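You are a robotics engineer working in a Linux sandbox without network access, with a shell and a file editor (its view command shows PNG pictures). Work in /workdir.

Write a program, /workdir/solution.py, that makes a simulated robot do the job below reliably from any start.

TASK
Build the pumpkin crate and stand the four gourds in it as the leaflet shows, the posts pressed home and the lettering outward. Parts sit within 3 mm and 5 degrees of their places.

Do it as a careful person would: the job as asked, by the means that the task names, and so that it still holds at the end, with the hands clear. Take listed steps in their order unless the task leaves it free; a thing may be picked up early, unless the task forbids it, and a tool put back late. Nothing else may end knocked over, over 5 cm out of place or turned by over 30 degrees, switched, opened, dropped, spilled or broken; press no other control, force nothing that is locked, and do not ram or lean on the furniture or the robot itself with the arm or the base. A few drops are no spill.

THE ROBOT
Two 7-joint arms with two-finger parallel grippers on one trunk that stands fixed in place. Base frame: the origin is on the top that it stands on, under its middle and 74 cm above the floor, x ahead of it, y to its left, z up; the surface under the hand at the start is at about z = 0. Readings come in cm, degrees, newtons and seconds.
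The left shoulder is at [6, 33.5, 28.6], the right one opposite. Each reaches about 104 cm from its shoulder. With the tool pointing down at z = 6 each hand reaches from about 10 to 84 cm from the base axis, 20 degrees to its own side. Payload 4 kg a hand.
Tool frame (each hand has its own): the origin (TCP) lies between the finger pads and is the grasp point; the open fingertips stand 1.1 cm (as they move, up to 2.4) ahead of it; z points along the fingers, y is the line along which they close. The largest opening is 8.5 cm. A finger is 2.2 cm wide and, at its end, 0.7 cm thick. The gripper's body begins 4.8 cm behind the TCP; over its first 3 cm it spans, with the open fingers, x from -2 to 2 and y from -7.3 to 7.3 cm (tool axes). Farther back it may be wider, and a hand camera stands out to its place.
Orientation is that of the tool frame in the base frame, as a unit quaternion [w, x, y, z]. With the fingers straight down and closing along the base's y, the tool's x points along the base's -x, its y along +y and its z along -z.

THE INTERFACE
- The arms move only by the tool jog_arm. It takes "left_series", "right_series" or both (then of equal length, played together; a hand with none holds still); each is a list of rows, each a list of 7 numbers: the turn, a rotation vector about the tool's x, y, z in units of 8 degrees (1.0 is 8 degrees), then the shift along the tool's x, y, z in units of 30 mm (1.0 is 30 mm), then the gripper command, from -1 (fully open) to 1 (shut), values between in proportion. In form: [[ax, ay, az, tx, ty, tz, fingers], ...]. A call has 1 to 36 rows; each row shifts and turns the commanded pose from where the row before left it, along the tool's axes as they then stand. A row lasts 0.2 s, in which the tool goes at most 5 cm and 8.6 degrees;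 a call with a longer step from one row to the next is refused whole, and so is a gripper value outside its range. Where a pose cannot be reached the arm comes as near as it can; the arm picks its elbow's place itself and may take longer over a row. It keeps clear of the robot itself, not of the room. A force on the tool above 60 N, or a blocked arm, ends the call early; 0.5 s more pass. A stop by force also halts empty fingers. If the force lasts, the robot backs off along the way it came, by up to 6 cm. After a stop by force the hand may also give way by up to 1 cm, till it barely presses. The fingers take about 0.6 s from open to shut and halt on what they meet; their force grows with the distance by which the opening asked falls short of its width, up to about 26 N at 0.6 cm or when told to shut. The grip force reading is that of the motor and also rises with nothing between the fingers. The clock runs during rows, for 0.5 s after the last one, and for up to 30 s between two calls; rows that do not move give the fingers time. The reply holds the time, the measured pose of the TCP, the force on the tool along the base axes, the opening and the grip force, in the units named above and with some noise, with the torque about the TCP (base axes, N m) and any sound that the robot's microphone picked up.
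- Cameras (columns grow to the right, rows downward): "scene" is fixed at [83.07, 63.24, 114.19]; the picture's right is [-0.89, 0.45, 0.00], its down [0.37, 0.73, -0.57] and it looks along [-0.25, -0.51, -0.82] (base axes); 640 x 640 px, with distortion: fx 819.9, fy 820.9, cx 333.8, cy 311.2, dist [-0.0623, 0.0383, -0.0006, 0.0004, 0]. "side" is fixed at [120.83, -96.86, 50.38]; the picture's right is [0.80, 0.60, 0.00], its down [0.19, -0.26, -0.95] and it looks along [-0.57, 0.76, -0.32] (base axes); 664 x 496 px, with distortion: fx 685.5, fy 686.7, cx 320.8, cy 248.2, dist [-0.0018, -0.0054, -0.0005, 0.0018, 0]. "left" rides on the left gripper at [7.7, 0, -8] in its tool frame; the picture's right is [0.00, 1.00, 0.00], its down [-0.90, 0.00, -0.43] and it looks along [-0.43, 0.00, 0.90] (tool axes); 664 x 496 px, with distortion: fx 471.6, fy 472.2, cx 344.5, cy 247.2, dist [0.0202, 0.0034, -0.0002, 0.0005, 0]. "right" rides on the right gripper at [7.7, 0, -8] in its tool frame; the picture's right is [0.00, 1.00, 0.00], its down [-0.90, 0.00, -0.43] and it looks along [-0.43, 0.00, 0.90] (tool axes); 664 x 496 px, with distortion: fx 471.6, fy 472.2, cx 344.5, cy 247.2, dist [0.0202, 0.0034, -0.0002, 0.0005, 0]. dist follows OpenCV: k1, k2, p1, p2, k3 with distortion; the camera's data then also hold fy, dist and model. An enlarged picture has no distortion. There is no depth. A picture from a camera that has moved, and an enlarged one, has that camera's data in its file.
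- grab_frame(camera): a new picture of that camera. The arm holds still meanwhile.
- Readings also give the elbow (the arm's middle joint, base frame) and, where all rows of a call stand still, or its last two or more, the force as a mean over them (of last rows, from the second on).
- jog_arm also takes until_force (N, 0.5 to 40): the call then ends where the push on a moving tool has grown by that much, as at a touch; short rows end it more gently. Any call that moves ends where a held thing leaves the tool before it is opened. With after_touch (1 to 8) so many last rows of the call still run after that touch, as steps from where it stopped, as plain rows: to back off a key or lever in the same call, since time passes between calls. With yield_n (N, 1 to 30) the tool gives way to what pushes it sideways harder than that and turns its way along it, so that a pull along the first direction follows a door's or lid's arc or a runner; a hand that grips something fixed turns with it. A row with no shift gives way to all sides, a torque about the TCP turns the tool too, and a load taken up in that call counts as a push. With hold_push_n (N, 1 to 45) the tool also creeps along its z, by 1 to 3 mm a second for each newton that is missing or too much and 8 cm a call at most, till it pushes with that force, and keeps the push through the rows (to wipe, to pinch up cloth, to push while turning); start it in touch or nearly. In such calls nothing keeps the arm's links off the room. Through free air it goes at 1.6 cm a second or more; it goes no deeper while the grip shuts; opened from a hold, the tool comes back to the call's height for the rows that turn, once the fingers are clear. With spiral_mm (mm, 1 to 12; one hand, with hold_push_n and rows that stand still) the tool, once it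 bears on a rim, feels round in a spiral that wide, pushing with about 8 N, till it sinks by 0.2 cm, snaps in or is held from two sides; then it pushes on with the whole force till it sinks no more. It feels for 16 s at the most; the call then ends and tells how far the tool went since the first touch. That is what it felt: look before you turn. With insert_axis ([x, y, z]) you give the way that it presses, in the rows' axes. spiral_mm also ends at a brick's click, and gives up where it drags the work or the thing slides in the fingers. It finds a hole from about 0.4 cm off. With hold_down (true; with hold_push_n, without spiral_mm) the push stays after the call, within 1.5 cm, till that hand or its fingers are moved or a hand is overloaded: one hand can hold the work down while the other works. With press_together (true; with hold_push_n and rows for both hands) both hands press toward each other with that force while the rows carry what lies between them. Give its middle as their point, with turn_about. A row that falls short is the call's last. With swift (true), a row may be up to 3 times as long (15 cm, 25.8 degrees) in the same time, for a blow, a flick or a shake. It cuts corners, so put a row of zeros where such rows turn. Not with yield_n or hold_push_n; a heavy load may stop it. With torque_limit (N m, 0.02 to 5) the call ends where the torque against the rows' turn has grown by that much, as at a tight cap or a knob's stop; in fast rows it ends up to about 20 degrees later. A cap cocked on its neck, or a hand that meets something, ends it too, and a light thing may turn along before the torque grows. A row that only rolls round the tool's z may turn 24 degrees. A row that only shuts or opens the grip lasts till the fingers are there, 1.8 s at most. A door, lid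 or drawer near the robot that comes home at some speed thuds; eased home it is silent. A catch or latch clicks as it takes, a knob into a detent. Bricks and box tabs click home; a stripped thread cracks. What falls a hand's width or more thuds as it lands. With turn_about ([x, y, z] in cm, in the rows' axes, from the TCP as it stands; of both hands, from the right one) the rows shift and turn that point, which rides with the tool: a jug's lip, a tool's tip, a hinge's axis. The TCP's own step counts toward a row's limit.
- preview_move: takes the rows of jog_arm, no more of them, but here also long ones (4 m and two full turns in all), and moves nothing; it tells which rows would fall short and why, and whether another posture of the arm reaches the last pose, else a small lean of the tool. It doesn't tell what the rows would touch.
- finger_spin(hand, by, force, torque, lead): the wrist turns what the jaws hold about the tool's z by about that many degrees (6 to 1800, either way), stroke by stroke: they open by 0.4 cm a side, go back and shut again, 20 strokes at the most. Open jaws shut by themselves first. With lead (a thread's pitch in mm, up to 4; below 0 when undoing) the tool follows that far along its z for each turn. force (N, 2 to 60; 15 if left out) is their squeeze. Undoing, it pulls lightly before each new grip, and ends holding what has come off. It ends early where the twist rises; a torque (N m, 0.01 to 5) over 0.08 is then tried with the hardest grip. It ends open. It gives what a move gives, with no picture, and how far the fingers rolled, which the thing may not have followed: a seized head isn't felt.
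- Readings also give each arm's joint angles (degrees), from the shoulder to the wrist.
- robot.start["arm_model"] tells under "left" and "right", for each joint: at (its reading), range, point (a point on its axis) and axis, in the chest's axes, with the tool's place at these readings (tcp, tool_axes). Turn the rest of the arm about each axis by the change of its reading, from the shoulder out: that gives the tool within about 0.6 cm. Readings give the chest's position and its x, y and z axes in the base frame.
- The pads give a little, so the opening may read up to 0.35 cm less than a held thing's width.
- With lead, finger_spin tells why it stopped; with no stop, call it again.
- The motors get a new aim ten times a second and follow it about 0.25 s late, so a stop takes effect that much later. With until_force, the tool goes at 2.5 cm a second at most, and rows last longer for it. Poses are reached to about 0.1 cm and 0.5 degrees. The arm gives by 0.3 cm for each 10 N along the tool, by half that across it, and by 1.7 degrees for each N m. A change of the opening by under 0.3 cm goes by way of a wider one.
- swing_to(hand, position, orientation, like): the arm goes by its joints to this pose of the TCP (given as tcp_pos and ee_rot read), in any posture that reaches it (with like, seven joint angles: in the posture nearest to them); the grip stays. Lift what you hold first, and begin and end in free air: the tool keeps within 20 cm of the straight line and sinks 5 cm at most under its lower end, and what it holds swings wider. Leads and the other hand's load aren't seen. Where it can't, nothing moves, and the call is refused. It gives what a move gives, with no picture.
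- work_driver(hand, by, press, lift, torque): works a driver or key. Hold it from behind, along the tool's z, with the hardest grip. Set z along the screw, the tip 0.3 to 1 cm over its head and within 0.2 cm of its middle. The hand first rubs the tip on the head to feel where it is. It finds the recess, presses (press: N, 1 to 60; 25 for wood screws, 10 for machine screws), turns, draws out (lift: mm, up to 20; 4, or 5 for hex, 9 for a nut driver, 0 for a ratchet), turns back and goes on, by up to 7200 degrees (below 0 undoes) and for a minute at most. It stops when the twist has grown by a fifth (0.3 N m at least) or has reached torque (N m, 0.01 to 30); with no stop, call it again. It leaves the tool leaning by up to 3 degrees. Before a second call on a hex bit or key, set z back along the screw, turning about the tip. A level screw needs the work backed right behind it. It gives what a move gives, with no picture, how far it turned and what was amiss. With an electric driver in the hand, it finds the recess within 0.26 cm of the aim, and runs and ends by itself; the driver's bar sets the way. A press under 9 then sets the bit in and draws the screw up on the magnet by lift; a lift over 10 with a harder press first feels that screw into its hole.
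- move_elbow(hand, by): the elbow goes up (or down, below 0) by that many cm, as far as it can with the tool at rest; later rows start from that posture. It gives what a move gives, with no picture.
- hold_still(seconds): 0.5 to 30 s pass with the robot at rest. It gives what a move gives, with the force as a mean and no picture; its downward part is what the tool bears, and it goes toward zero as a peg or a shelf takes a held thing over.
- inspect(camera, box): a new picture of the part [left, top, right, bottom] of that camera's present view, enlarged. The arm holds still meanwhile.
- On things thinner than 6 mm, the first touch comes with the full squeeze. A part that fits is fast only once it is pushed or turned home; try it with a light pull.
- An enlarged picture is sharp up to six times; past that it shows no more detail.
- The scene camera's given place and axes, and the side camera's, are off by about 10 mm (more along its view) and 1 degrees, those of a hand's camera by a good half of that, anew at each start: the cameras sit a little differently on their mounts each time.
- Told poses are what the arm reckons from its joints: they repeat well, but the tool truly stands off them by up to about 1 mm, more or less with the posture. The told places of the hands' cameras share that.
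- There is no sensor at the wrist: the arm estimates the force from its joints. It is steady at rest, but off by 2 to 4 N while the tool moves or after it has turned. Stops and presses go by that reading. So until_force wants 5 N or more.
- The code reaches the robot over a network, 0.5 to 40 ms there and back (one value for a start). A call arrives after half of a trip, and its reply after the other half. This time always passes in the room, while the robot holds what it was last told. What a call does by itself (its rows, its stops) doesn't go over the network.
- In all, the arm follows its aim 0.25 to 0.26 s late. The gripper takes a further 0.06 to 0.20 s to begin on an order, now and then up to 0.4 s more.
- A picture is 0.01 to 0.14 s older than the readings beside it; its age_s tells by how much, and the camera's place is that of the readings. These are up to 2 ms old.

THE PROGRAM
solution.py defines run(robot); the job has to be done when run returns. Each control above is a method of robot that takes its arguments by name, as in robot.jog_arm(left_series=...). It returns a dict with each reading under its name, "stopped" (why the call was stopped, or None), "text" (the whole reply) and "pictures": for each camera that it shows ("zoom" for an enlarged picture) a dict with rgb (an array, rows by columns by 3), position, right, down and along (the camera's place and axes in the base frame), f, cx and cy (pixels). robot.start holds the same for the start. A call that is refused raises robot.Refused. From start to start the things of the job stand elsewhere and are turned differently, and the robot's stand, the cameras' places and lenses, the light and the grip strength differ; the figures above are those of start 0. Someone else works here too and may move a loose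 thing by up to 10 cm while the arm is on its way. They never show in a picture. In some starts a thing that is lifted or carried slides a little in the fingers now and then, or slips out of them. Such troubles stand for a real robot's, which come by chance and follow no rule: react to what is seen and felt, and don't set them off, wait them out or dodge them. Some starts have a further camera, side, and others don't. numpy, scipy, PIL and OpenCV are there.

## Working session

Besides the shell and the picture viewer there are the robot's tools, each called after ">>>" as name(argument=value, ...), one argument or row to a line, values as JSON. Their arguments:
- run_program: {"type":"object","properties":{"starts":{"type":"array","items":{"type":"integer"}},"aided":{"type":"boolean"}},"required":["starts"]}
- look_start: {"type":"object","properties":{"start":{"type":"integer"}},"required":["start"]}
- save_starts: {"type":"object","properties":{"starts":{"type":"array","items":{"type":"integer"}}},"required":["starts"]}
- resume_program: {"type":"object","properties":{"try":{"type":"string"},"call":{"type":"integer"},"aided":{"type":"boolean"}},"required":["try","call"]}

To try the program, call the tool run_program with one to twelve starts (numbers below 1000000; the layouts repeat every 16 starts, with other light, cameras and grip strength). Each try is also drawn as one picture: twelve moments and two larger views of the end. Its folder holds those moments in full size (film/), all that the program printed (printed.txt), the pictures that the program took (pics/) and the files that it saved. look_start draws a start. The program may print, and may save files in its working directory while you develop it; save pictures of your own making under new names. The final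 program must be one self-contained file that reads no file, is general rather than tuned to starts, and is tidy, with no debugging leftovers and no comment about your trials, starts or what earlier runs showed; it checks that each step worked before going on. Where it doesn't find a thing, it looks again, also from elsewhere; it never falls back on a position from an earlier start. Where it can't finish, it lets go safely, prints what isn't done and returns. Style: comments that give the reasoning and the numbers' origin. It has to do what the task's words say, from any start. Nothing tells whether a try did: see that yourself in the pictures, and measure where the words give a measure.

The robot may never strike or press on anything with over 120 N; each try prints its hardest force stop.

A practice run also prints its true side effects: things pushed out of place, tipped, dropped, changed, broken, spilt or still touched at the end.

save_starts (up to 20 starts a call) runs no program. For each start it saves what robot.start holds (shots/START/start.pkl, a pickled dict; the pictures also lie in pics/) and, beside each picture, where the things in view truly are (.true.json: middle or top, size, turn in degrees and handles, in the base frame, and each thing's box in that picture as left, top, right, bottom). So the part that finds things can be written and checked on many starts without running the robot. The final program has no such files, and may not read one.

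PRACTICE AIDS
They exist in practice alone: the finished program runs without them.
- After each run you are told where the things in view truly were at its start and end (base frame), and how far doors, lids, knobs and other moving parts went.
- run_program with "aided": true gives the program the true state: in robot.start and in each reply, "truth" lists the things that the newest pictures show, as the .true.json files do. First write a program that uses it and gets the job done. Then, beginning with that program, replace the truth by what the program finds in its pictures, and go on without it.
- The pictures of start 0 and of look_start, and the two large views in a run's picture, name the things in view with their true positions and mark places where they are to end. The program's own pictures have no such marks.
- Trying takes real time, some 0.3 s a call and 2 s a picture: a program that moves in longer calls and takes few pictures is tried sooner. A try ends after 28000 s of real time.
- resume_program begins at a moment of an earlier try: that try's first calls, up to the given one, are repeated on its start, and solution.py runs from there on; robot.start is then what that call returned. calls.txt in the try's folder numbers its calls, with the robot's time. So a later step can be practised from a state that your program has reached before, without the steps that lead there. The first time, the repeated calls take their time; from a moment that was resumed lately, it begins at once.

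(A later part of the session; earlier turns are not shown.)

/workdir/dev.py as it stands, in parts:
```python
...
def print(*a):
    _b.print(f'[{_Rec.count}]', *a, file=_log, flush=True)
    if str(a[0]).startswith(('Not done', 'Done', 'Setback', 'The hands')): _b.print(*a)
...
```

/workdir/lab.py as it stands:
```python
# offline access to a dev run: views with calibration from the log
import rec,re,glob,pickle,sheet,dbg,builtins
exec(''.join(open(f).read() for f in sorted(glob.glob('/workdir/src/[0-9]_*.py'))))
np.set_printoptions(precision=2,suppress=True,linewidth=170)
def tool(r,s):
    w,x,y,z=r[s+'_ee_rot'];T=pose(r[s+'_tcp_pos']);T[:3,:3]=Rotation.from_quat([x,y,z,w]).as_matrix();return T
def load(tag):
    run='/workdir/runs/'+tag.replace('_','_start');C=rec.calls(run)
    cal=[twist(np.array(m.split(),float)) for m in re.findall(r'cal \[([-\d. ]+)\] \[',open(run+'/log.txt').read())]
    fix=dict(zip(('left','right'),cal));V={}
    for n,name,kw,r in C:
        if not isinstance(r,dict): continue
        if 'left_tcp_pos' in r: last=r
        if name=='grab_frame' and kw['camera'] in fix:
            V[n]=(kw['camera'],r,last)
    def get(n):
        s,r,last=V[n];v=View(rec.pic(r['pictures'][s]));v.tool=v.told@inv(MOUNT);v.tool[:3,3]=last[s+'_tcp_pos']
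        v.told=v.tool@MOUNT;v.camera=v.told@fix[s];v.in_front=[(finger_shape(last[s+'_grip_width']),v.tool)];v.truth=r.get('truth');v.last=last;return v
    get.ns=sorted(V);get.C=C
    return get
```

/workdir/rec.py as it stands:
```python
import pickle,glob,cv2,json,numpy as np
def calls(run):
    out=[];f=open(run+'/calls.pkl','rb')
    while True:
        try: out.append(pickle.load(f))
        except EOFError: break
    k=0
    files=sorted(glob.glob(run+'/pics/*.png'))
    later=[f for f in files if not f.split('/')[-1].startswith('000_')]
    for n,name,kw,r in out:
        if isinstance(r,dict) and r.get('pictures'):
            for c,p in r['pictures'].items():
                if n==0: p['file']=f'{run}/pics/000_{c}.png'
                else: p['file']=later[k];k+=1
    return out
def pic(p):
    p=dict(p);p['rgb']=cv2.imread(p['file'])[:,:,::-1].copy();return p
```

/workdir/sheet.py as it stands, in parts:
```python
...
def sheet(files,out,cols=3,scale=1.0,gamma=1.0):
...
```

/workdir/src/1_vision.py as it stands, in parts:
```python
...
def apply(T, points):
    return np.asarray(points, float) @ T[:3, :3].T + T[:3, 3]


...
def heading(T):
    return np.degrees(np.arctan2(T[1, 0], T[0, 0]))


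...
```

>>> run_program(
  starts=[120,121,122,123],
  aided=true,
)

```text
start 120: the program ran to its end; ended at 1724 s after 836 calls; force stops 0; side effects: none; picture: runs/021_start120/film.png
truly, at the start (base frame, cm): crate floor middle [47.9, -10.1, 0.9], turned 96.0 degrees; plain slat middle [64.3, -34.6, 2.0], turned 96.0 degrees; lettered slat middle [54.3, -35.7, 2.0], turned 96.0 degrees; crate end panel middle [44.4, -36.7, 3.5], turned 96.0 degrees; plain slat middle [59.3, -35.1, 2.0], turned 96.0 degrees; lettered slat middle [49.3, -36.2, 2.0], turned 96.0 degrees; crate end panel middle [39.4, -37.2, 3.5], turned 96.0 degrees; resin gourd middle [50.3, 15.3, 6.0], turned 85.0 degrees; resin gourd middle [51.1, 24.3, 6.0], turned 155.0 degrees; resin gourd middle [41.9, 16.1, 6.0], turned -135.0 degrees; resin gourd middle [42.6, 25.0, 6.0], turned -65.0 degrees; grooved corner post middle [64.8, 14.2, 4.6], turned 85.0 degrees; grooved corner post middle [65.5, 23.1, 4.6], turned 85.0 degrees; grooved corner post middle [58.3, 14.7, 4.6], turned 85.0 degrees; grooved corner post middle [59.1, 23.7, 4.6], turned 85.0 degrees; slotted slat board middle [51.8, -35.9, 0.8], turned 96.0 degrees
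truly, at the end (base frame, cm): crate floor middle [48.2, -9.3, 0.9], turned 96.0 degrees; plain slat middle [42.4, -9.8, 3.3], turned 96.0 degrees; lettered slat middle [42.5, -9.8, 6.3], turned -84.0 degrees; crate end panel middle [47.3, 0.5, 4.8], turned 6.0 degrees; plain slat middle [54.0, -8.7, 3.3], turned -84.0 degrees; lettered slat middle [54.0, -8.7, 6.3], turned 96.0 degrees; crate end panel middle [49.2, -19.1, 4.8], turned -174.0 degrees; resin gourd middle [46.0, -13.8, 5.5], turned 91.0 degrees; resin gourd middle [51.4, -13.3, 5.5], turned 162.0 degrees; resin gourd middle [45.2, -5.3, 5.5], turned -129.0 degrees; resin gourd middle [50.5, -4.7, 5.5], turned -73.0 degrees; grooved corner post middle [53.0, 1.1, 4.6], turned 96.0 degrees; grooved corner post middle [41.5, -0.1, 4.6], turned 96.0 degrees; grooved corner post middle [55.0, -18.4, 4.6], turned 96.0 degrees; grooved corner post middle [43.4, -19.6, 4.6], turned 96.0 degrees; slotted slat board middle [51.6, -35.9, 0.8], turned 96.0 degrees
Setback: the left arm was dropped on purpose
Setback: the right arm was dropped on purpose
Setback: the right arm was dropped on purpose
Setback: the orange gourd touched down 5.5 cm too soon
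Done: the crate is built and the gourds stand in it.

start 121: the program ran to its end; ended at 3027 s after 1282 calls; force stops 0; side effects: none; picture: runs/021_start121/film.png
truly, at the start (base frame, cm): crate floor middle [47.9, -2.9, 0.9], turned 94.0 degrees; plain slat middle [62.8, -28.9, 2.0], turned 87.0 degrees; lettered slat middle [52.9, -28.3, 2.0], turned 87.0 degrees; crate end panel middle [42.9, -27.8, 3.5], turned 87.0 degrees; plain slat middle [57.8, -28.6, 2.0], turned 87.0 degrees; lettered slat middle [47.9, -28.1, 2.0], turned 87.0 degrees; crate end panel middle [37.9, -27.5, 3.5], turned 87.0 degrees; resin gourd middle [50.6, 19.9, 6.0], turned 97.0 degrees; resin gourd middle [49.6, 28.9, 6.0], turned 167.0 degrees; resin gourd middle [42.2, 19.0, 6.0], turned -123.0 degrees; resin gourd middle [41.1, 27.9, 6.0], turned -53.0 degrees; grooved corner post middle [65.0, 21.6, 4.6], turned 97.0 degrees; grooved corner post middle [63.9, 30.6, 4.6], turned 97.0 degrees; grooved corner post middle [58.5, 20.9, 4.6], turned 97.0 degrees; grooved corner post middle [57.5, 29.8, 4.6], turned 97.0 degrees; slotted slat board middle [50.4, -28.2, 0.8], turned 87.0 degrees
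truly, at the end (base frame, cm): crate floor middle [47.8, -3.0, 0.9], turned 94.0 degrees; plain slat middle [42.0, -3.4, 3.3], turned -86.0 degrees; lettered slat middle [42.0, -3.4, 6.3], turned -86.0 degrees; crate end panel middle [47.1, 6.8, 4.8], turned -176.0 degrees; plain slat middle [53.6, -2.5, 3.3], turned 94.0 degrees; lettered slat middle [53.6, -2.5, 6.3], turned 94.0 degrees; crate end panel middle [48.5, -12.8, 4.8], turned -176.0 degrees; resin gourd middle [50.2, 0.7, 3.7], turned 39.0 degrees; resin gourd middle [50.8, -7.1, 5.5], turned -159.0 degrees; resin gourd middle [42.2, 19.0, 6.0], turned -123.0 degrees; resin gourd middle [41.1, 27.9, 6.0], turned -53.0 degrees; grooved corner post middle [52.8, 7.2, 4.6], turned 94.0 degrees; grooved corner post middle [41.3, 6.4, 4.6], turned 94.0 degrees; grooved corner post middle [54.3, -12.3, 4.6], turned 94.0 degrees; grooved corner post middle [42.7, -13.2, 4.6], turned 94.0 degrees; slotted slat board middle [50.3, -28.2, 0.8], turned 87.0 degrees
Setback: the left arm was dropped on purpose
Setback: the right arm was dropped on purpose
Setback: the right arm was dropped on purpose
Setback: the left arm was dropped on purpose
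Setback: the orange gourd could not be stood up
Setback: the orange gourd could not be stood up
Setback: the orange gourd could not be stood up
Setback: the orange gourd could not be stood up
Setback: the orange gourd could not be stood up
Setback: the orange gourd could not be stood up
Not done: the orange gourd could not be put in. Not in place: orange gourd, orange gourd, green gourd.

start 122: the program ran to its end; ended at 1869 s after 854 calls; force stops 0; side effects: none; picture: runs/021_start122/film.png
truly, at the start (base frame, cm): crate floor middle [42.7, -5.5, 0.9], turned 96.0 degrees; plain slat middle [59.2, -35.9, 2.0], turned 89.0 degrees; lettered slat middle [49.2, -35.6, 2.0], turned 89.0 degrees; crate end panel middle [39.2, -35.4, 3.5], turned 89.0 degrees; plain slat middle [54.2, -35.7, 2.0], turned 89.0 degrees; lettered slat middle [44.2, -35.5, 2.0], turned 89.0 degrees; crate end panel middle [34.2, -35.3, 3.5], turned 89.0 degrees; resin gourd middle [43.9, 14.7, 6.0], turned 87.0 degrees; resin gourd middle [44.5, 23.7, 6.0], turned 157.0 degrees; resin gourd middle [35.5, 15.3, 6.0], turned -133.0 degrees; resin gourd middle [36.0, 24.3, 6.0], turned -63.0 degrees; grooved corner post middle [58.4, 13.9, 4.6], turned 87.0 degrees; grooved corner post middle [58.9, 22.9, 4.6], turned 87.0 degrees; grooved corner post middle [51.9, 14.3, 4.6], turned 87.0 degrees; grooved corner post middle [52.4, 23.3, 4.6], turned 87.0 degrees; crate post board middle [46.7, 19.1, 0.9], turned 87.0 degrees
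truly, at the end (base frame, cm): crate floor middle [42.6, -5.3, 0.9], turned 97.0 degrees; plain slat middle [36.8, -6.0, 3.3], turned 97.0 degrees; lettered slat middle [36.8, -6.0, 6.3], turned -83.0 degrees; crate end panel middle [41.4, 4.4, 4.8], turned -174.0 degrees; plain slat middle [48.3, -4.7, 3.3], turned 97.0 degrees; lettered slat middle [48.3, -4.6, 6.3], turned 97.0 degrees; crate end panel middle [43.6, -15.1, 4.8], turned -173.0 degrees; resin gourd middle [40.4, -9.9, 5.5], turned 96.0 degrees; resin gourd middle [45.7, -9.3, 5.5], turned -166.0 degrees; resin gourd middle [39.5, -1.4, 5.5], turned -127.0 degrees; resin gourd middle [44.7, -0.7, 5.5], turned -26.0 degrees; grooved corner post middle [47.2, 5.1, 4.6], turned 97.0 degrees; grooved corner post middle [35.7, 3.7, 4.6], turned 96.0 degrees; grooved corner post middle [49.4, -14.4, 4.6], turned 97.0 degrees; grooved corner post middle [37.9, -15.7, 4.6], turned 96.0 degrees; slotted slat board middle [46.7, -35.6, 0.8], turned 89.0 degrees
Setback: the left arm was dropped on purpose
Setback: the right arm was dropped on purpose
Setback: the right arm was stopped in row 15 (right hand): the held thing left the tool; the commanded pose is now the measured one
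Setback: the right arm was dropped on purpose
Setback: the left arm was dropped on purpose
Done: the crate is built and the gourds stand in it.

start 123: the program ran to its end; ended at 728 s after 347 calls; force stops 0; side effects: none; picture: runs/021_start123/film.png
truly, at the start (base frame, cm): crate floor middle [45.2, 10.0, 0.9], turned 106.0 degrees; plain slat middle [64.2, -19.5, 2.0], turned 89.0 degrees; lettered slat middle [54.2, -19.3, 2.0], turned 89.0 degrees; crate end panel middle [44.2, -19.1, 3.5], turned 89.0 degrees; plain slat middle [59.2, -19.4, 2.0], turned 89.0 degrees; lettered slat middle [49.2, -19.2, 2.0], turned 89.0 degrees; crate end panel middle [39.2, -19.0, 3.5], turned 89.0 degrees; resin gourd middle [49.7, 30.4, 6.0], turned 92.0 degrees; resin gourd middle [49.3, 39.4, 6.0], turned 162.0 degrees; resin gourd middle [41.2, 30.1, 6.0], turned -128.0 degrees; resin gourd middle [40.8, 39.1, 6.0], turned -58.0 degrees; grooved corner post middle [64.2, 31.0, 4.6], turned 92.0 degrees; grooved corner post middle [63.8, 40.0, 4.6], turned 92.0 degrees; grooved corner post middle [57.7, 30.7, 4.6], turned 92.0 degrees; grooved corner post middle [57.3, 39.7, 4.6], turned 92.0 degrees; crate post board middle [52.0, 35.0, 0.9], turned 92.0 degrees
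truly, at the end (base frame, cm): crate floor middle [45.6, 10.2, 0.9], turned 106.0 degrees; plain slat middle [64.2, -19.5, 2.0], turned 89.0 degrees; lettered slat middle [54.2, -19.3, 2.0], turned 89.0 degrees; crate end panel middle [51.7, -37.0, 0.3], turned 0.0 degrees; plain slat middle [59.2, -19.4, 2.0], turned 89.0 degrees; lettered slat middle [49.2, -19.2, 2.0], turned 89.0 degrees; crate end panel middle [39.2, -19.0, 3.5], turned 89.0 degrees; resin gourd middle [49.7, 30.3, 6.0], turned 92.0 degrees; resin gourd middle [49.3, 39.3, 6.0], turned 162.0 degrees; resin gourd middle [41.2, 30.1, 6.0], turned -128.0 degrees; resin gourd middle [40.8, 39.0, 6.0], turned -58.0 degrees; grooved corner post middle [48.5, 21.2, 4.6], turned 106.0 degrees; grooved corner post middle [37.3, 18.0, 4.6], turned 105.0 degrees; grooved corner post middle [53.8, 2.3, 4.6], turned 105.0 degrees; grooved corner post middle [42.6, -0.9, 4.6], turned -74.0 degrees; crate post board middle [52.0, 35.0, 0.9], turned 92.0 degrees
Setback: the left arm was dropped on purpose
Setback: the right arm was dropped on purpose
Setback: the hands can't meet to turn the end panel over
Setback: the right arm was stopped (right hand): the arm was blocked (upper arm on something outside); the commanded pose is now the measured one
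Setback: the right arm was stopped (right hand): the arm was blocked (upper arm on something outside); the commanded pose is now the measured one
Setback: the right arm was stopped (right hand): the arm was blocked (upper arm on something outside); the commanded pose is now the measured one
Setback: the right arm was stopped (right hand): the arm was blocked (upper arm on something outside); the commanded pose is now the measured one
Setback: the right arm was stopped (right hand): the arm was blocked (upper arm on something outside); the commanded pose is now the measured one
Not done: the end panel could not be put in. Not in place: end panel, end panel, slat, slat, teal slat, teal slat, orange gourd, green gourd, orange gourd, green gourd.
```

```bash
cd /workdir; sed 's/np.float64(\([^)]*\))/\1/g' runs/021_start123/log.txt | awk '/WALL/{f=1} f' | grep -v -e 'slid' -e ' crate \[' -e lettering -e ' board ' -e ' off ' -e align | cut -c1-230 | head -70
```

```text
[206] WALL end panel [9.8 0.  0. ]
[211]    fit end panel [ 0.03  0.01  0.    0.    0.   -0.07] 0.97 166
[211]    watch -30 -40 [50.45 37.52 25.13]
[215]    fit end panel [ 0.    0.03  0.    0.    0.   -0.03] 0.94 77
[216]    grip 0.59 [-0.6  0.4  0.4]
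[223]    DROPPED [42.38 19.46 15.99]
[223] Setback: the right arm was dropped on purpose
[227]     swing left [52. 48. 32.] [  0.  -0. -10.   0.] [0.02 0.26] [-44.1, 20.8, -34.4, 83.1, 10.1, 69.9, 9.6] [15.99 43.6  68.  ] None
[231]     swing right [ 52. -48.  32.] [  0.  -0. -10.   0.] [0.05 0.12] [-44.4, 20.8, -34.5, 83.3, 9.9, 69.7, 9.9] [ 15.99 -43.7   67.99] None
[235]     swing right [36.69 17.45 29.77] [ -0.69   4.22 -21.8    0.  ] [0.05 0.15] [50.4, 34.2, -33.1, 70.8, 40.1, 73.9, -87.6] [ 21.41 -15.4   63.59] None
[237]     swing right [44.68  8.39 28.07] [-0.14 23.14 -5.74  0.  ] [0.04 0.24] [23.8, 25.3, -23.4, 86.2, -3.3, 50.1, -41.8] [ 22.51 -26.41  66.69] None
[244]    TRUTH miss [-0.05 -0.08 -0.09] tilt 90
[244]    LOCATE end panel [42.4  19.46 14.6 ] at [43.25 13.42  2.01] tilt 90 0.72 234
[244]    evidence [(0.06, -0.0), (0.7, 0.0)]
[245]     swing right [ 52. -48.  32.] [  0.  -0. -10.   0.] [0.03 0.33] [-43.3, 20.7, -33.3, 83.2, 9.6, 69.9, 9.9] [ 16.09 -43.38  68.1 ] None
[245]    ways 8
[245]    TAKE 0.29 [ 0.   -1.81  3.  ] lean 90 6 tool [43.26 13.38  3.82] [102.21   0.    -1.09   0.  ] 0.6
[246]     swing right [43.29 13.25 27.  ] [102.21   0.    -1.09   0.  ] [0.08 0.13] [37.6, 44.7, -32.7, 52.4, 21.8, 87.0, 39.2] [ 29.59 -15.58  58.7 ] None
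[252]    at [-0.03  0.06  0.49 -0.12  0.03  0.12] [ 0.3 -0.8 -0.5] None
[253]    grip 5.98 [0.1 0.  6.5]
[256]    TURN -1.0 -89.99999999999999 [53.69 -6.65 25.66] [-70.    -0.    -0.12   0.  ]
[257] Setback: the hands can't meet to turn the end panel over
[260]     swing left [52. 48. 32.] [  0.  -0. -10.   0.] [0.01 0.44] [-44.0, 20.9, -34.3, 83.1, 10.0, 70.0, 9.6] [16.1  43.61 68.01] None
[264]     swing right [ 51.65 -36.93  27.  ] [0. 0. 0. 0.] [0.09 0.28] [-21.5, 24.5, -24.8, 84.7, 10.6, 73.4, -4.5] [ 21.81 -39.89  66.99] None
[268]    ASIDE [ 51.68 -39.92   1.1 ] 90.1 -0.5499999999999998 5.98 [-0.2 -2.3  1.3]
[272]     swing right [ 52. -48.  32.] [  0.  -0. -10.   0.] [0.07 0.38] [-44.6, 20.8, -34.9, 83.3, 10.2, 69.6, 9.5] [ 15.91 -43.69  67.98] None
[276]     swing right [ 47.37 -36.92  30.09] [  0.  -0. -19.   0.] [0.09 0.29] [-40.0, 4.8, -34.9, 107.0, 1.2, 50.3, 5.0] [  7.98 -35.5   70.5 ] None
[278]     swing right [ 55.28 -46.1   28.66] [-0.5  19.01 -2.89  0.  ] [0.04 0.12] [-48.9, 38.9, -45.3, 68.7, 7.1, 82.3, 9.1] [ 22.6  -53.1   61.59] None
[281]     swing right [ 39.79 -45.33  26.4 ] [ -6.04  20.2  -33.64   0.  ] [ 7.48 11.23] [52.8, -42.4, 59.6, 122.5, 34.7, 46.4, -14.2] [-10.19 -55.79  59.98] stopped (right hand): the arm was blocked (upper arm on something outsid
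[281] Setback: the right arm was stopped (right hand): the arm was blocked (upper arm on something outside); the commanded pose is now the measured one
[284]     swing left [52. 48. 32.] [  0.  -0. -10.   0.] [0.02 0.44] [-44.0, 20.9, -34.3, 83.1, 10.0, 69.9, 9.6] [16.1  43.61 68.01] None
[287]     swing right [ 52. -48.  32.] [  0.  -0. -10.   0.] [0.04 0.27] [-44.1, 20.9, -34.5, 83.2, 10.3, 69.9, 9.6] [ 16.11 -43.7   67.99] None
[291]     swing right [ 47.37 -36.92  30.09] [  0.  -0. -19.   0.] [0.09 0.25] [-40.1, 4.5, -34.7, 107.3, 0.6, 49.9, 5.7] [  7.78 -35.4   70.6 ] None
[293]     swing right [ 55.28 -46.1   28.66] [-0.5  19.01 -2.89  0.  ] [0.05 0.31] [-49.2, 38.8, -45.9, 69.2, 7.5, 81.9, 8.9] [ 22.41 -53.2   61.73] None
[296]     swing right [ 39.79 -45.33  26.4 ] [ -6.04  20.2  -33.64   0.  ] [ 8.19 12.7 ] [50.4, -40.8, 58.3, 122.6, 33.4, 44.6, -11.9] [-10.59 -54.39  60.8 ] stopped (right hand): the arm was blocked (upper arm on something outsid
[296] Setback: the right arm was stopped (right hand): the arm was blocked (upper arm on something outside); the commanded pose is now the measured one
[299]     swing left [52. 48. 32.] [  0.  -0. -10.   0.] [0.02 0.44] [-44.0, 20.9, -34.2, 83.1, 10.0, 69.9, 9.6] [16.1  43.61 68.01] None
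[302]     swing right [ 52. -48.  32.] [  0.  -0. -10.   0.] [0.06 0.16] [-44.5, 20.8, -34.9, 83.5, 10.3, 69.6, 9.8] [ 15.89 -43.71  68.1 ] None
[306]     swing right [ 47.37 -36.92  30.09] [  0.  -0. -19.   0.] [0.05 0.28] [-40.3, 4.7, -35.0, 107.2, 0.8, 50.0, 5.5] [  7.89 -35.5   70.61] None
[308]     swing right [ 55.28 -46.1   28.66] [-0.5  19.01 -2.89  0.  ] [0.1  0.04] [-48.7, 38.9, -45.3, 68.7, 7.4, 82.2, 8.8] [ 22.61 -53.1   61.59] None
[311]     swing right [ 39.79 -45.33  26.4 ] [ -6.04  20.2  -33.64   0.  ] [ 7.47 11.23] [53.0, -42.3, 59.7, 122.2, 34.6, 46.8, -14.4] [-10.09 -55.81  60.09] stopped (right hand): the arm was blocked (upper arm on something outsid
[311] Setback: the right arm was stopped (right hand): the arm was blocked (upper arm on something outside); the commanded pose is now the measured one
[314]     swing left [52. 48. 32.] [  0.  -0. -10.   0.] [0.02 0.44] [-44.0, 20.8, -34.2, 83.2, 10.0, 69.9, 9.6] [16.1  43.61 68.01] None
[317]     swing right [ 52. -48.  32.] [  0.  -0. -10.   0.] [0.06 0.39] [-43.6, 20.7, -34.1, 83.3, 10.3, 69.8, 9.4] [ 16.11 -43.49  68.1 ] None
[321]     swing right [ 47.37 -36.92  30.09] [  0.  -0. -19.   0.] [0.06 0.28] [-39.9, 4.6, -34.5, 107.3, 0.6, 49.9, 5.4] [  7.9  -35.39  70.6 ] None
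[323]     swing right [ 55.28 -46.1   28.66] [-0.5  19.01 -2.89  0.  ] [0.06 0.26] [-49.1, 39.0, -45.8, 68.9, 7.4, 82.1, 8.7] [ 22.5 -53.2  61.6] None
[326]     swing right [ 39.79 -45.33  26.4 ] [ -6.04  20.2  -33.64   0.  ] [ 7.54 11.31] [52.8, -42.4, 59.6, 122.2, 34.5, 46.8, -14.3] [-10.19 -55.79  60.01] stopped (right hand): the arm was blocked (upper arm on something outsid
[326] Setback: the right arm was stopped (right hand): the arm was blocked (upper arm on something outside); the commanded pose is now the measured one
[329]     swing left [52. 48. 32.] [  0.  -0. -10.   0.] [0.02 0.44] [-44.0, 20.8, -34.2, 83.2, 10.0, 69.9, 9.6] [16.1  43.61 68.01] None
[332]     swing right [ 52. -48.  32.] [  0.  -0. -10.   0.] [0.01 0.23] [-44.2, 20.8, -34.6, 83.4, 10.3, 69.7, 9.6] [ 16.  -43.6  68.1] None
[336]     swing right [ 47.37 -36.92  30.09] [  0.  -0. -19.   0.] [0.1  0.16] [-40.0, 4.6, -34.7, 107.2, 0.8, 50.1, 5.3] [  7.91 -35.4   70.61] None
[338]     swing right [ 55.28 -46.1   28.66] [-0.5  19.01 -2.89  0.  ] [0.05 0.3 ] [-48.9, 38.9, -45.6, 68.8, 7.5, 82.2, 9.0] [ 22.59 -53.09  61.6 ] None
[341]     swing right [ 39.79 -45.33  26.4 ] [ -6.04  20.2  -33.64   0.  ] [ 7.23 11.44] [51.4, -40.8, 60.7, 122.8, 32.5, 45.1, -11.5] [-10.21 -54.68  60.79] stopped (right hand): the arm was blocked (upper arm on something outsid
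[341] Setback: the right arm was stopped (right hand): the arm was blocked (upper arm on something outside); the commanded pose is now the measured one
[341] Not done: the end panel could not be put in. Not in place: end panel, end panel, slat, slat, teal slat, teal slat, orange gourd, green gourd, orange gourd, green gourd.
[344]     swing left [52. 48. 32.] [  0.  -0. -10.   0.] [0.03 0.44] [-44.0, 20.8, -34.2, 83.1, 10.0, 69.9, 9.6] [16.1  43.61 68.01] None
[347]     swing right [ 52. -48.  32.] [  0.  -0. -10.   0.] [0.02 0.26] [-44.4, 20.9, -34.8, 83.3, 10.3, 69.8, 9.4] [ 15.99 -43.69  68.01] None
[347] real time 802
```

View /workdir/runs/021_start123/film.png

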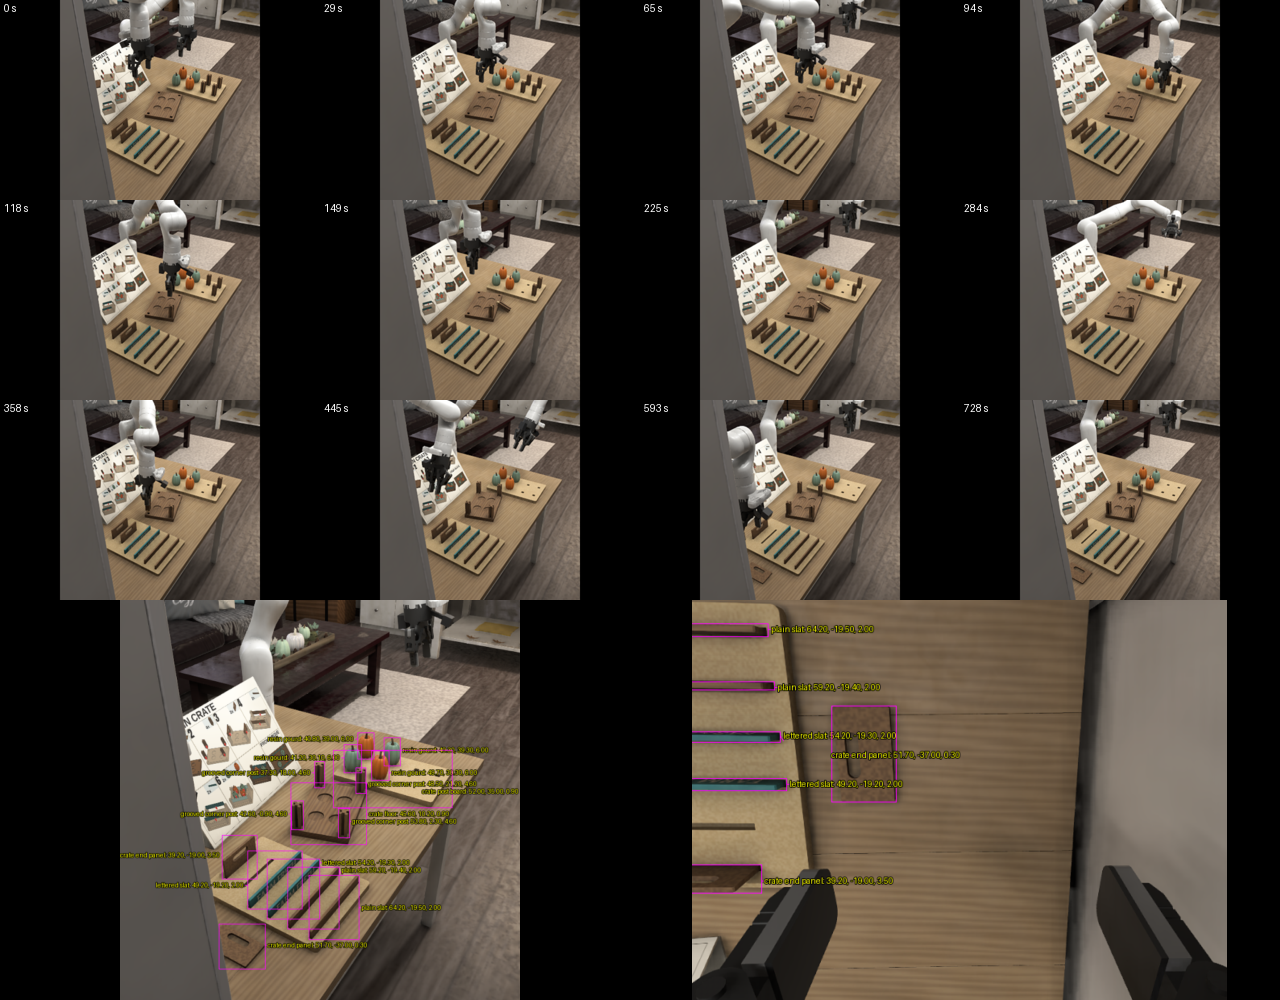

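```bash
cd /workdir && python - <<'E'
from lab import *
C=rec.calls('/workdir/runs/021_start123')
for n,name,kw,r in C[254:258]:
    builtins.print(n,name,{k:(np.round(v,2).tolist() if k in('position','orientation','like') else '') for k,v in kw.items()},r if isinstance(r,str) else (r['left_tcp_pos'],r['right_tcp_pos'],r['right_elbow'],r['left_joint angles']))
builtins.print(C[281][3]['text'][:900])
ims=[cv2.imread(f'shots/{k}/pics/000_scene.png') for k in range(16)]
sheet.sheet(ims,'v/t.png',6,.42)
E
ls shots/3/pics
```

```text
254 jog_arm {'right_series': ''} ([52.0, 48.01, 31.99], [43.26, 13.37, 5.3], [33.99, -12.59, 52.41], [-44.0, 20.9, -34.3, 83.1, 10.0, 70.0, 9.6])
255 jog_arm {'right_series': ''} ([52.0, 48.01, 31.99], [43.31, 13.38, 26.97], [29.43, -15.4, 58.79], [-44.0, 20.9, -34.3, 83.1, 10.0, 70.0, 9.6])
256 jog_arm {'left_series': ''} ([52.0, 48.01, 31.99], [43.31, 13.38, 26.98], [29.3, -15.39, 58.81], [-44.0, 20.9, -34.3, 83.1, 10.0, 70.0, 9.6])
257 swing_to {'hand': '', 'position': [48.92, 6.46, 24.0], 'orientation': [0.12, -0.12, 0.7, -0.7], 'like': [-25.0, 50.0, -10.0, 110.0, -85.0, 80.0, -110.0]} REFUSED it found no way there; nothing moved
time_s: 610.8
left_tcp_pos: [52.0, 48.01, 31.97]
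left_ee_rot: [0.001, 0.996, 0.003, 0.085]
left_contact_force: [0.2, 1.5, -0.7]
left_moment: [-0.18, 0.01, -0.07]
left_grip_width: 4.41
left_gripper_force: 0.1
left_joint angles: [-44.0, 20.8, -34.3, 83.1, 10.0, 70.0, 9.6]
left_elbow: [16.1, 43.61, 68.01]
right_tcp_pos: [39.51, -49.76, 32.42]
right_ee_rot: [-0.064, 0.945, -0.073, 0.314]
right_contact_force: [-1.6, -1.1, 0.6]
right_moment: [0.43, -0.16, -0.2]
right_grip_width: 8.47
right_gripper_force: 0.1
right_joint angles: [52.8, -42.4, 59.6, 122.5, 34.7, 46.4, -14.2]
right_elbow: [-10.19, -55.79, 59.98]
the right upper arm leant on something, up to 34 N
chest position: [0.02, 0.01, 28.59]
chest axes: [[1.0, 0.0, -0.0001], [0.0, 1.0, -0.0002], [0.0001, 0.0002, 1.0]]
stops so far: 1
stopped (right hand): the arm was blocked (upper arm on something outside); the commanded pose is now the me
000_left.json
000_left.png
000_left.true.json
000_right.json
000_right.png
000_right.true.json
000_scene.json
000_scene.png
000_scene.true.json
000_side.json
000_side.png
000_side.true.json
```

View /workdir/v/t.png

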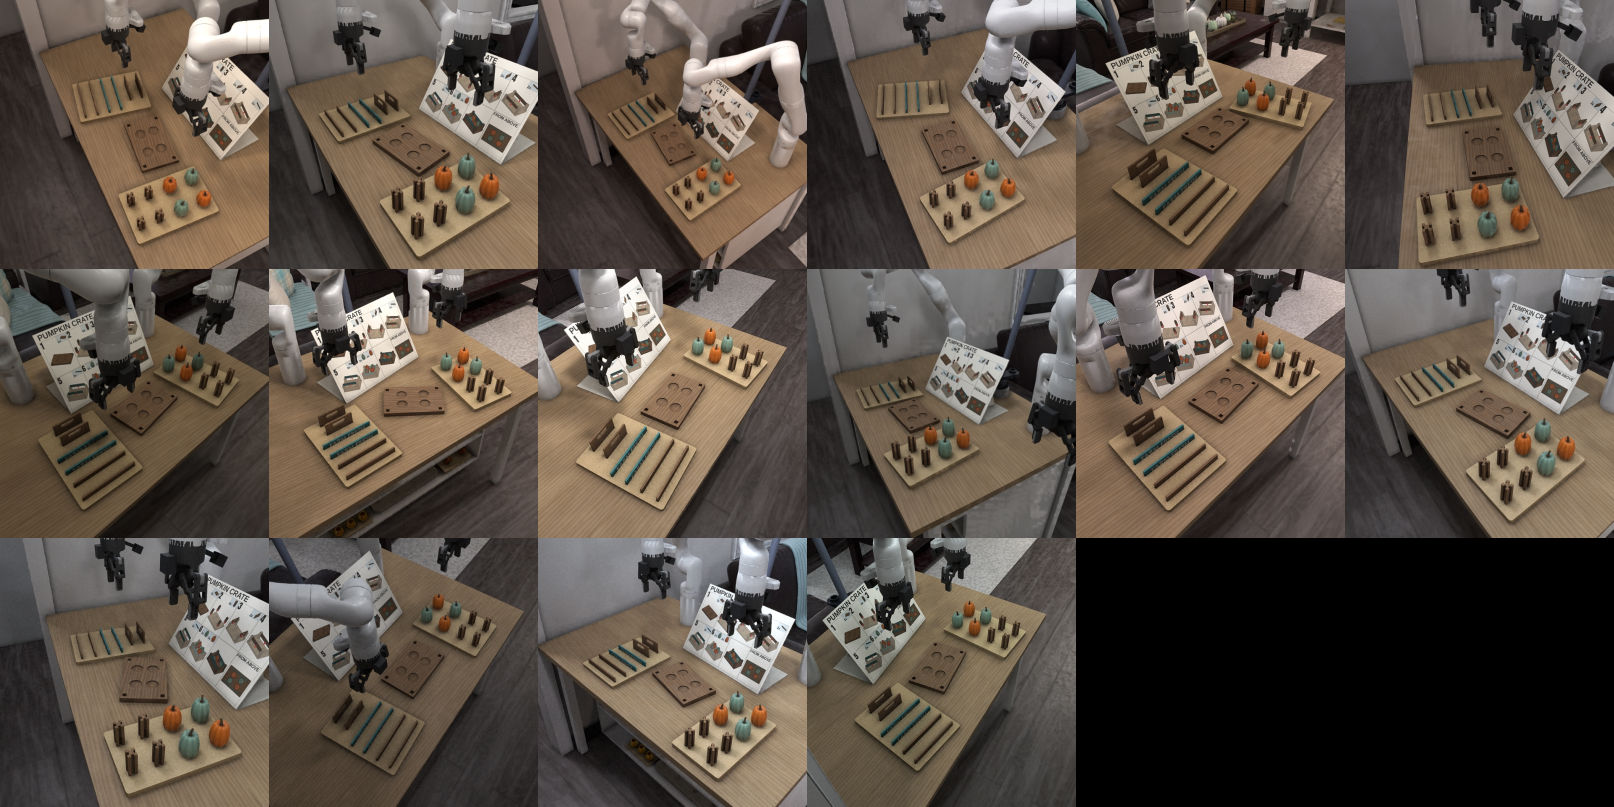

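```bash
cd /workdir && cat > t27.py <<'E'
from lab import *
import sys
for run in sorted(glob.glob('/workdir/runs/0'+sys.argv[1]+'_*')):
    try: C=rec.calls(run)
    except Exception: continue
    rows=[]
    for n,name,kw,r in C:
        if isinstance(r,dict) and 'right_elbow' in r:
            T=tool(r,'right');w=apply(T,(0,0,-31))
            rows.append((n,r['right_elbow'][1],w[1],T[1,3],r['right_joint angles'][1],name,np.linalg.norm(w-(6,-33.5,28.6))))
    e=min(rows,key=lambda r:r[1]);w=min(rows,key=lambda r:r[2])
    builtins.print(run[14:],'elbow',e[0],e[1],e[5],'wrist',w[0],round(w[2],1),w[5],'j2<0:',sum(r[4]<-5 for r in rows),'near',round(min(r[6] for r in rows)), 'leant' if any(isinstance(r,dict) and 'leant' in r.get('text','') for *_,r in C) else '')
E
python t27.py '1[4-9]'; python t27.py '2?'; python - <<'E'
import pickle,numpy as np
s=pickle.load(open('/workdir/shots/11/start.pkl','rb'))
for j in s['arm_model']['right']['joints'] if isinstance(s['arm_model']['right'],dict) and 'joints' in s['arm_model']['right'] else [s['arm_model']['right']]: print(j)
E
```

```text
014_start0 elbow 495 -53.11 jog_arm wrist 294 -54.3 move_elbow j2<0: 4 near 32 
014_start1 elbow 259 -52.09 jog_arm wrist 2 -44.1 swing_to j2<0: 0 near 34 
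014_start2 elbow 0 -51.71 start wrist 267 -47.5 jog_arm j2<0: 151 near 28 
014_start3 elbow 259 -54.29 jog_arm wrist 448 -49.4 jog_arm j2<0: 79 near 34 
015_start4 elbow 380 -60.7 jog_arm wrist 322 -51.4 jog_arm j2<0: 100 near 27 leant
015_start5 elbow 521 -52.5 jog_arm wrist 524 -45.8 jog_arm j2<0: 8 near 28 
015_start6 elbow 33 -42.81 jog_arm wrist 125 -44.1 jog_arm j2<0: 0 near 46 
015_start7 elbow 237 -44.5 jog_arm wrist 343 -46.7 jog_arm j2<0: 62 near 26 
016_start4 elbow 323 -56.3 swing_to wrist 323 -48.3 swing_to j2<0: 16 near 26 
016_start5 elbow 504 -57.9 swing_to wrist 231 -50.5 swing_to j2<0: 8 near 27 
016_start6 elbow 639 -61.31 swing_to wrist 625 -52.8 swing_to j2<0: 79 near 25 
016_start7 elbow 37 -43.81 swing_to wrist 3 -48.0 jog_arm j2<0: 0 near 47 
017_start7 elbow 0 -43.71 start wrist 7 -47.9 jog_arm j2<0: 0 near 55 
018_start4 elbow 0 -43.61 start wrist 23 -48.2 swing_to j2<0: 0 near 55 
019_start100 elbow 39 -46.9 jog_arm wrist 47 -48.0 swing_to j2<0: 0 near 46 
019_start101 elbow 316 -58.4 swing_to wrist 370 -48.2 jog_arm j2<0: 5 near 31 
019_start102 elbow 313 -50.6 jog_arm wrist 383 -48.1 swing_to j2<0: 0 near 29 
019_start103 elbow 257 -54.42 jog_arm wrist 359 -48.1 jog_arm j2<0: 0 near 34 
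019_start104 elbow 0 -56.13 start wrist 273 -52.5 jog_arm j2<0: 0 near 34 
019_start105 elbow 340 -50.19 jog_arm wrist 77 -48.1 jog_arm j2<0: 0 near 33 
019_start106 elbow 260 -56.39 jog_arm wrist 323 -54.7 swing_to j2<0: 4 near 28 
019_start107 elbow 256 -50.5 jog_arm wrist 36 -48.1 swing_to j2<0: 0 near 37 
020_start100 elbow 267 -52.6 jog_arm wrist 422 -48.0 move_elbow j2<0: 0 near 31 
020_start102 elbow 287 -50.48 jog_arm wrist 718 -48.0 swing_to j2<0: 0 near 29 
020_start109 elbow 262 -54.9 jog_arm wrist 36 -48.3 swing_to j2<0: 0 near 33 
021_start120 elbow 530 -62.58 swing_to wrist 318 -55.9 swing_to j2<0: 10 near 27 
021_start121 elbow 554 -56.1 jog_arm wrist 475 -48.2 swing_to j2<0: 8 near 28 
021_start122 elbow 664 -62.08 jog_arm wrist 644 -55.0 swing_to j2<0: 18 near 27 
021_start123 elbow 311 -55.81 swing_to wrist 324 -56.3 move_elbow j2<0: 30 near 37 leant
{'at': [-0.26, 20.18, -39.66, 80.4, 12.77, 83.97, 140.88], 'range': [[-175.0, 175.0], [-126.0, 126.0], [-175.0, 175.0], [2.0, 145.0], [-175.0, 175.0], [-117.0, 117.0], [-175.0, 175.0]], 'point': [[6.0, -33.0, -12.83], [6.0, -33.54, 0.0], [13.25, -34.21, 19.75], [20.13, -33.75, 39.64], [35.86, -20.21, 37.58], [44.03, -13.57, 36.46], [44.01, -13.55, 19.72]], 'axis': [[0.0, 0.0, 1.0], [0.0045, 1.0, 0.0], [-0.345, 0.0015, -0.9386], [-0.5956, 0.7725, 0.2202], [-0.7728, -0.6258, 0.1054], [-0.6293, 0.7772, 0.0004], [0.0005, -0.0001, 1.0]], 'slides': [False, False, False, False, False, False, False], 'tcp': [44.01, -13.55, 5.51], 'tool_axes': [[-1.0, 0.0021, 0.0005], [0.0021, 1.0, 0.0001], [-0.0005, 0.0001, -1.0]]}
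```

```bash
cd /workdir && cat > t28.py <<'E'
from lab import *
import sys
C=rec.calls('/workdir/runs/'+sys.argv[1].replace('_','_start'))
for n,name,kw,r in C[int(sys.argv[2]):int(sys.argv[3])]:
    if isinstance(r,dict) and 'right_elbow' in r and ('right_series' in kw or kw.get('hand')=='right'):
        T=tool(r,'right');w=apply(T,(0,0,-31))
        builtins.print(n,name,len(kw.get('right_series',[])),T[:3,3].round(0),round(heading(T)),'wrist',w.round(0),'elbow',np.round(r['right_elbow']),np.round(r['right_joint angles']))
E
python t28.py 019_106 250 266; echo; python t28.py 019_101 306 320; echo; python t28.py 021_120 524 534; echo; python t28.py 021_122 655 668
```

```text
250 jog_arm 9 [48. -4.  5.] -84 wrist [48. -5. 36.] elbow [ 30. -17.  59.] [  34.   44.    1.   92.   -2.   44. -116.]
251 jog_arm 1 [48. -4.  5.] -84 wrist [48. -5. 36.] elbow [ 30. -17.  59.] [  34.   44.    1.   92.   -2.   44. -116.]
252 jog_arm 10 [48. -5. 18.] -84 wrist [48. -5. 49.] elbow [ 26. -20.  64.] [  35.   34.    2.   85.   -2.   61. -116.]
254 jog_arm 1 [48. -5. 18.] -84 wrist [48. -5. 48.] elbow [ 26. -20.  64.] [  35.   34.    2.   85.   -2.   61. -116.]
255 jog_arm 13 [ 41. -32.  19.] -92 wrist [ 42. -19.  48.] elbow [ 19. -26.  68.] [  32.   20.   15.  112.   21.   60. -122.]
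257 jog_arm 9 [ 57. -33.  19.] -92 wrist [ 58. -20.  48.] elbow [ 30. -23.  62.] [  23.   37.   16.   81.   16.   69. -109.]
259 jog_arm 19 [ 57. -36.  19.] -1 wrist [ 57. -36.  50.] elbow [ 29. -39.  63.] [-14.  34. -17.  82.  11.  65.  -7.]
260 jog_arm 20 [ 57. -39.  19.] 88 wrist [ 57. -52.  47.] elbow [ 27. -56.  57.] [-46.  49. -52.  77.  12.  70.  90.]
261 move_elbow 0 [ 57. -39.  19.] 88 wrist [ 57. -52.  47.] elbow [ 29. -46.  61.] [-29.  40. -15.  78. -15.  71. 111.]
263 jog_arm 9 [ 41. -38.  19.] 88 wrist [ 41. -52.  47.] elbow [ 18. -44.  68.] [-40.  23. -16. 108. -19.  62. 124.]

306 jog_arm 4 [ 59. -29.  20.] 0 wrist [ 59. -29.  51.] elbow [ 31. -35.  62.] [ -4.  36. -15.  76.  10.  68. -12.]
307 jog_arm 1 [ 59. -29.  20.] 0 wrist [ 59. -29.  51.] elbow [ 31. -35.  62.] [ -4.  36. -15.  76.  10.  68. -12.]
308 jog_arm 10 [ 59. -29.  27.] 0 wrist [ 59. -29.  58.] elbow [ 29. -35.  64.] [ -4.  34. -15.  68.   8.  79. -11.]
309 swing_to 0 [ 52. -48.  32.] 0 wrist [ 47. -48.  63.] elbow [ 16. -44.  68.] [-44.  21. -35.  83.  10.  70.  10.]
310 jog_arm 1 [ 52. -48.  32.] 0 wrist [ 47. -48.  63.] elbow [ 16. -44.  68.] [-44.  21. -35.  83.  10.  70.  10.]
311 swing_to 0 [ 55. -29.  30.] 0 wrist [ 45. -29.  59.] elbow [ 16. -35.  69.] [-11.  14. -21.  95.  10.  53. -14.]
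313 swing_to 0 [ 63. -38.  29.] -1 wrist [ 61. -48.  58.] elbow [ 30. -48.  59.] [-31.  43. -37.  57.   6.  84.   2.]
314 move_elbow 0 [ 63. -38.  29.] -1 wrist [ 61. -48.  58.] elbow [ 30. -44.  61.] [-23.  40. -16.  58.  -9.  84.  10.]
316 swing_to 0 [ 48. -37.  26.] -13 wrist [ 30. -45.  50.] elbow [  4. -58.  62.] [ 82. -38.  78. 128.  42.  28. -33.]
317 move_elbow 0 [ 48. -37.  26.] -13 wrist [ 30. -45.  50.] elbow [  8. -36.  71.] [ 93.  -4. 121. 128. -51.  36.  62.]
319 swing_to 0 [ 48. -20.  26.] 13 wrist [ 30. -12.  50.] elbow [ 11. -28.  70.] [ 50.  10.  10. 119.  51.  45. -69.]

524 jog_arm 1 [ 52. -48.  32.] 0 wrist [ 47. -48.  63.] elbow [ 16. -44.  68.] [-44.  21. -35.  83.  10.  70.   9.]
525 swing_to 0 [ 56. -35.  30.] 0 wrist [ 46. -35.  59.] elbow [ 17. -38.  69.] [-23.  16. -27.  93.  10.  53.  -6.]
527 swing_to 0 [ 64. -44.  29.] -1 wrist [ 63. -54.  58.] elbow [ 31. -52.  57.] [-35.  49. -41.  48.  10.  90.   5.]
528 move_elbow 0 [ 64. -44.  29.] -1 wrist [ 63. -54.  58.] elbow [ 32. -48.  58.] [-29.  45. -23.  48.  -3.  90.  12.]
530 swing_to 0 [ 49. -43.  26.] -13 wrist [ 31. -52.  50.] elbow [  3. -63.  58.] [ 81. -46.  81. 121.  43.  36. -23.]
531 move_elbow 0 [ 49. -43.  26.] -13 wrist [ 31. -51.  50.] elbow [  8. -42.  70.] [ 92. -14. 123. 121. -39.  36.  58.]
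533 swing_to 0 [ 49. -27.  26.] 13 wrist [ 31. -18.  50.] elbow [ 10. -31.  70.] [ 37.   6.   7. 123.  54.  39. -64.]

655 jog_arm 1 [ 52. -48.  32.] 0 wrist [ 47. -48.  63.] elbow [ 16. -44.  68.] [-44.  21. -34.  83.  10.  70.  10.]
656 jog_arm 19 [ 43. -33.  20.] -90 wrist [ 43. -20.  49.] elbow [ 20. -30.  68.] [  15.   20.   -6.  108.   28.   64. -127.]
658 jog_arm 9 [ 59. -33.  20.] -90 wrist [ 59. -20.  49.] elbow [ 32. -28.  62.] [  11.   38.   -4.   77.   28.   74. -115.]
660 jog_arm 19 [ 59. -36.  20.] -1 wrist [ 59. -36.  51.] elbow [ 30. -44.  62.] [-23.  39. -35.  77.  22.  71. -14.]
661 jog_arm 20 [ 59. -39.  20.] 89 wrist [ 58. -52.  48.] elbow [ 28. -60.  52.] [-49.  57. -69.  72.  28.  77.  79.]
662 move_elbow 0 [ 59. -39.  20.] 89 wrist [ 58. -52.  48.] elbow [ 28. -60.  52.] [-49.  57. -68.  72.  26.  77.  80.]
664 jog_arm 9 [ 43. -39.  20.] 89 wrist [ 42. -52.  48.] elbow [ 14. -62.  58.] [-72.  47. -77. 103.  22.  65.  80.]
665 move_elbow 0 [ 43. -39.  20.] 89 wrist [ 42. -52.  48.] elbow [ 19. -43.  67.] [-37.  23. -12. 104. -20.  65. 125.]
```

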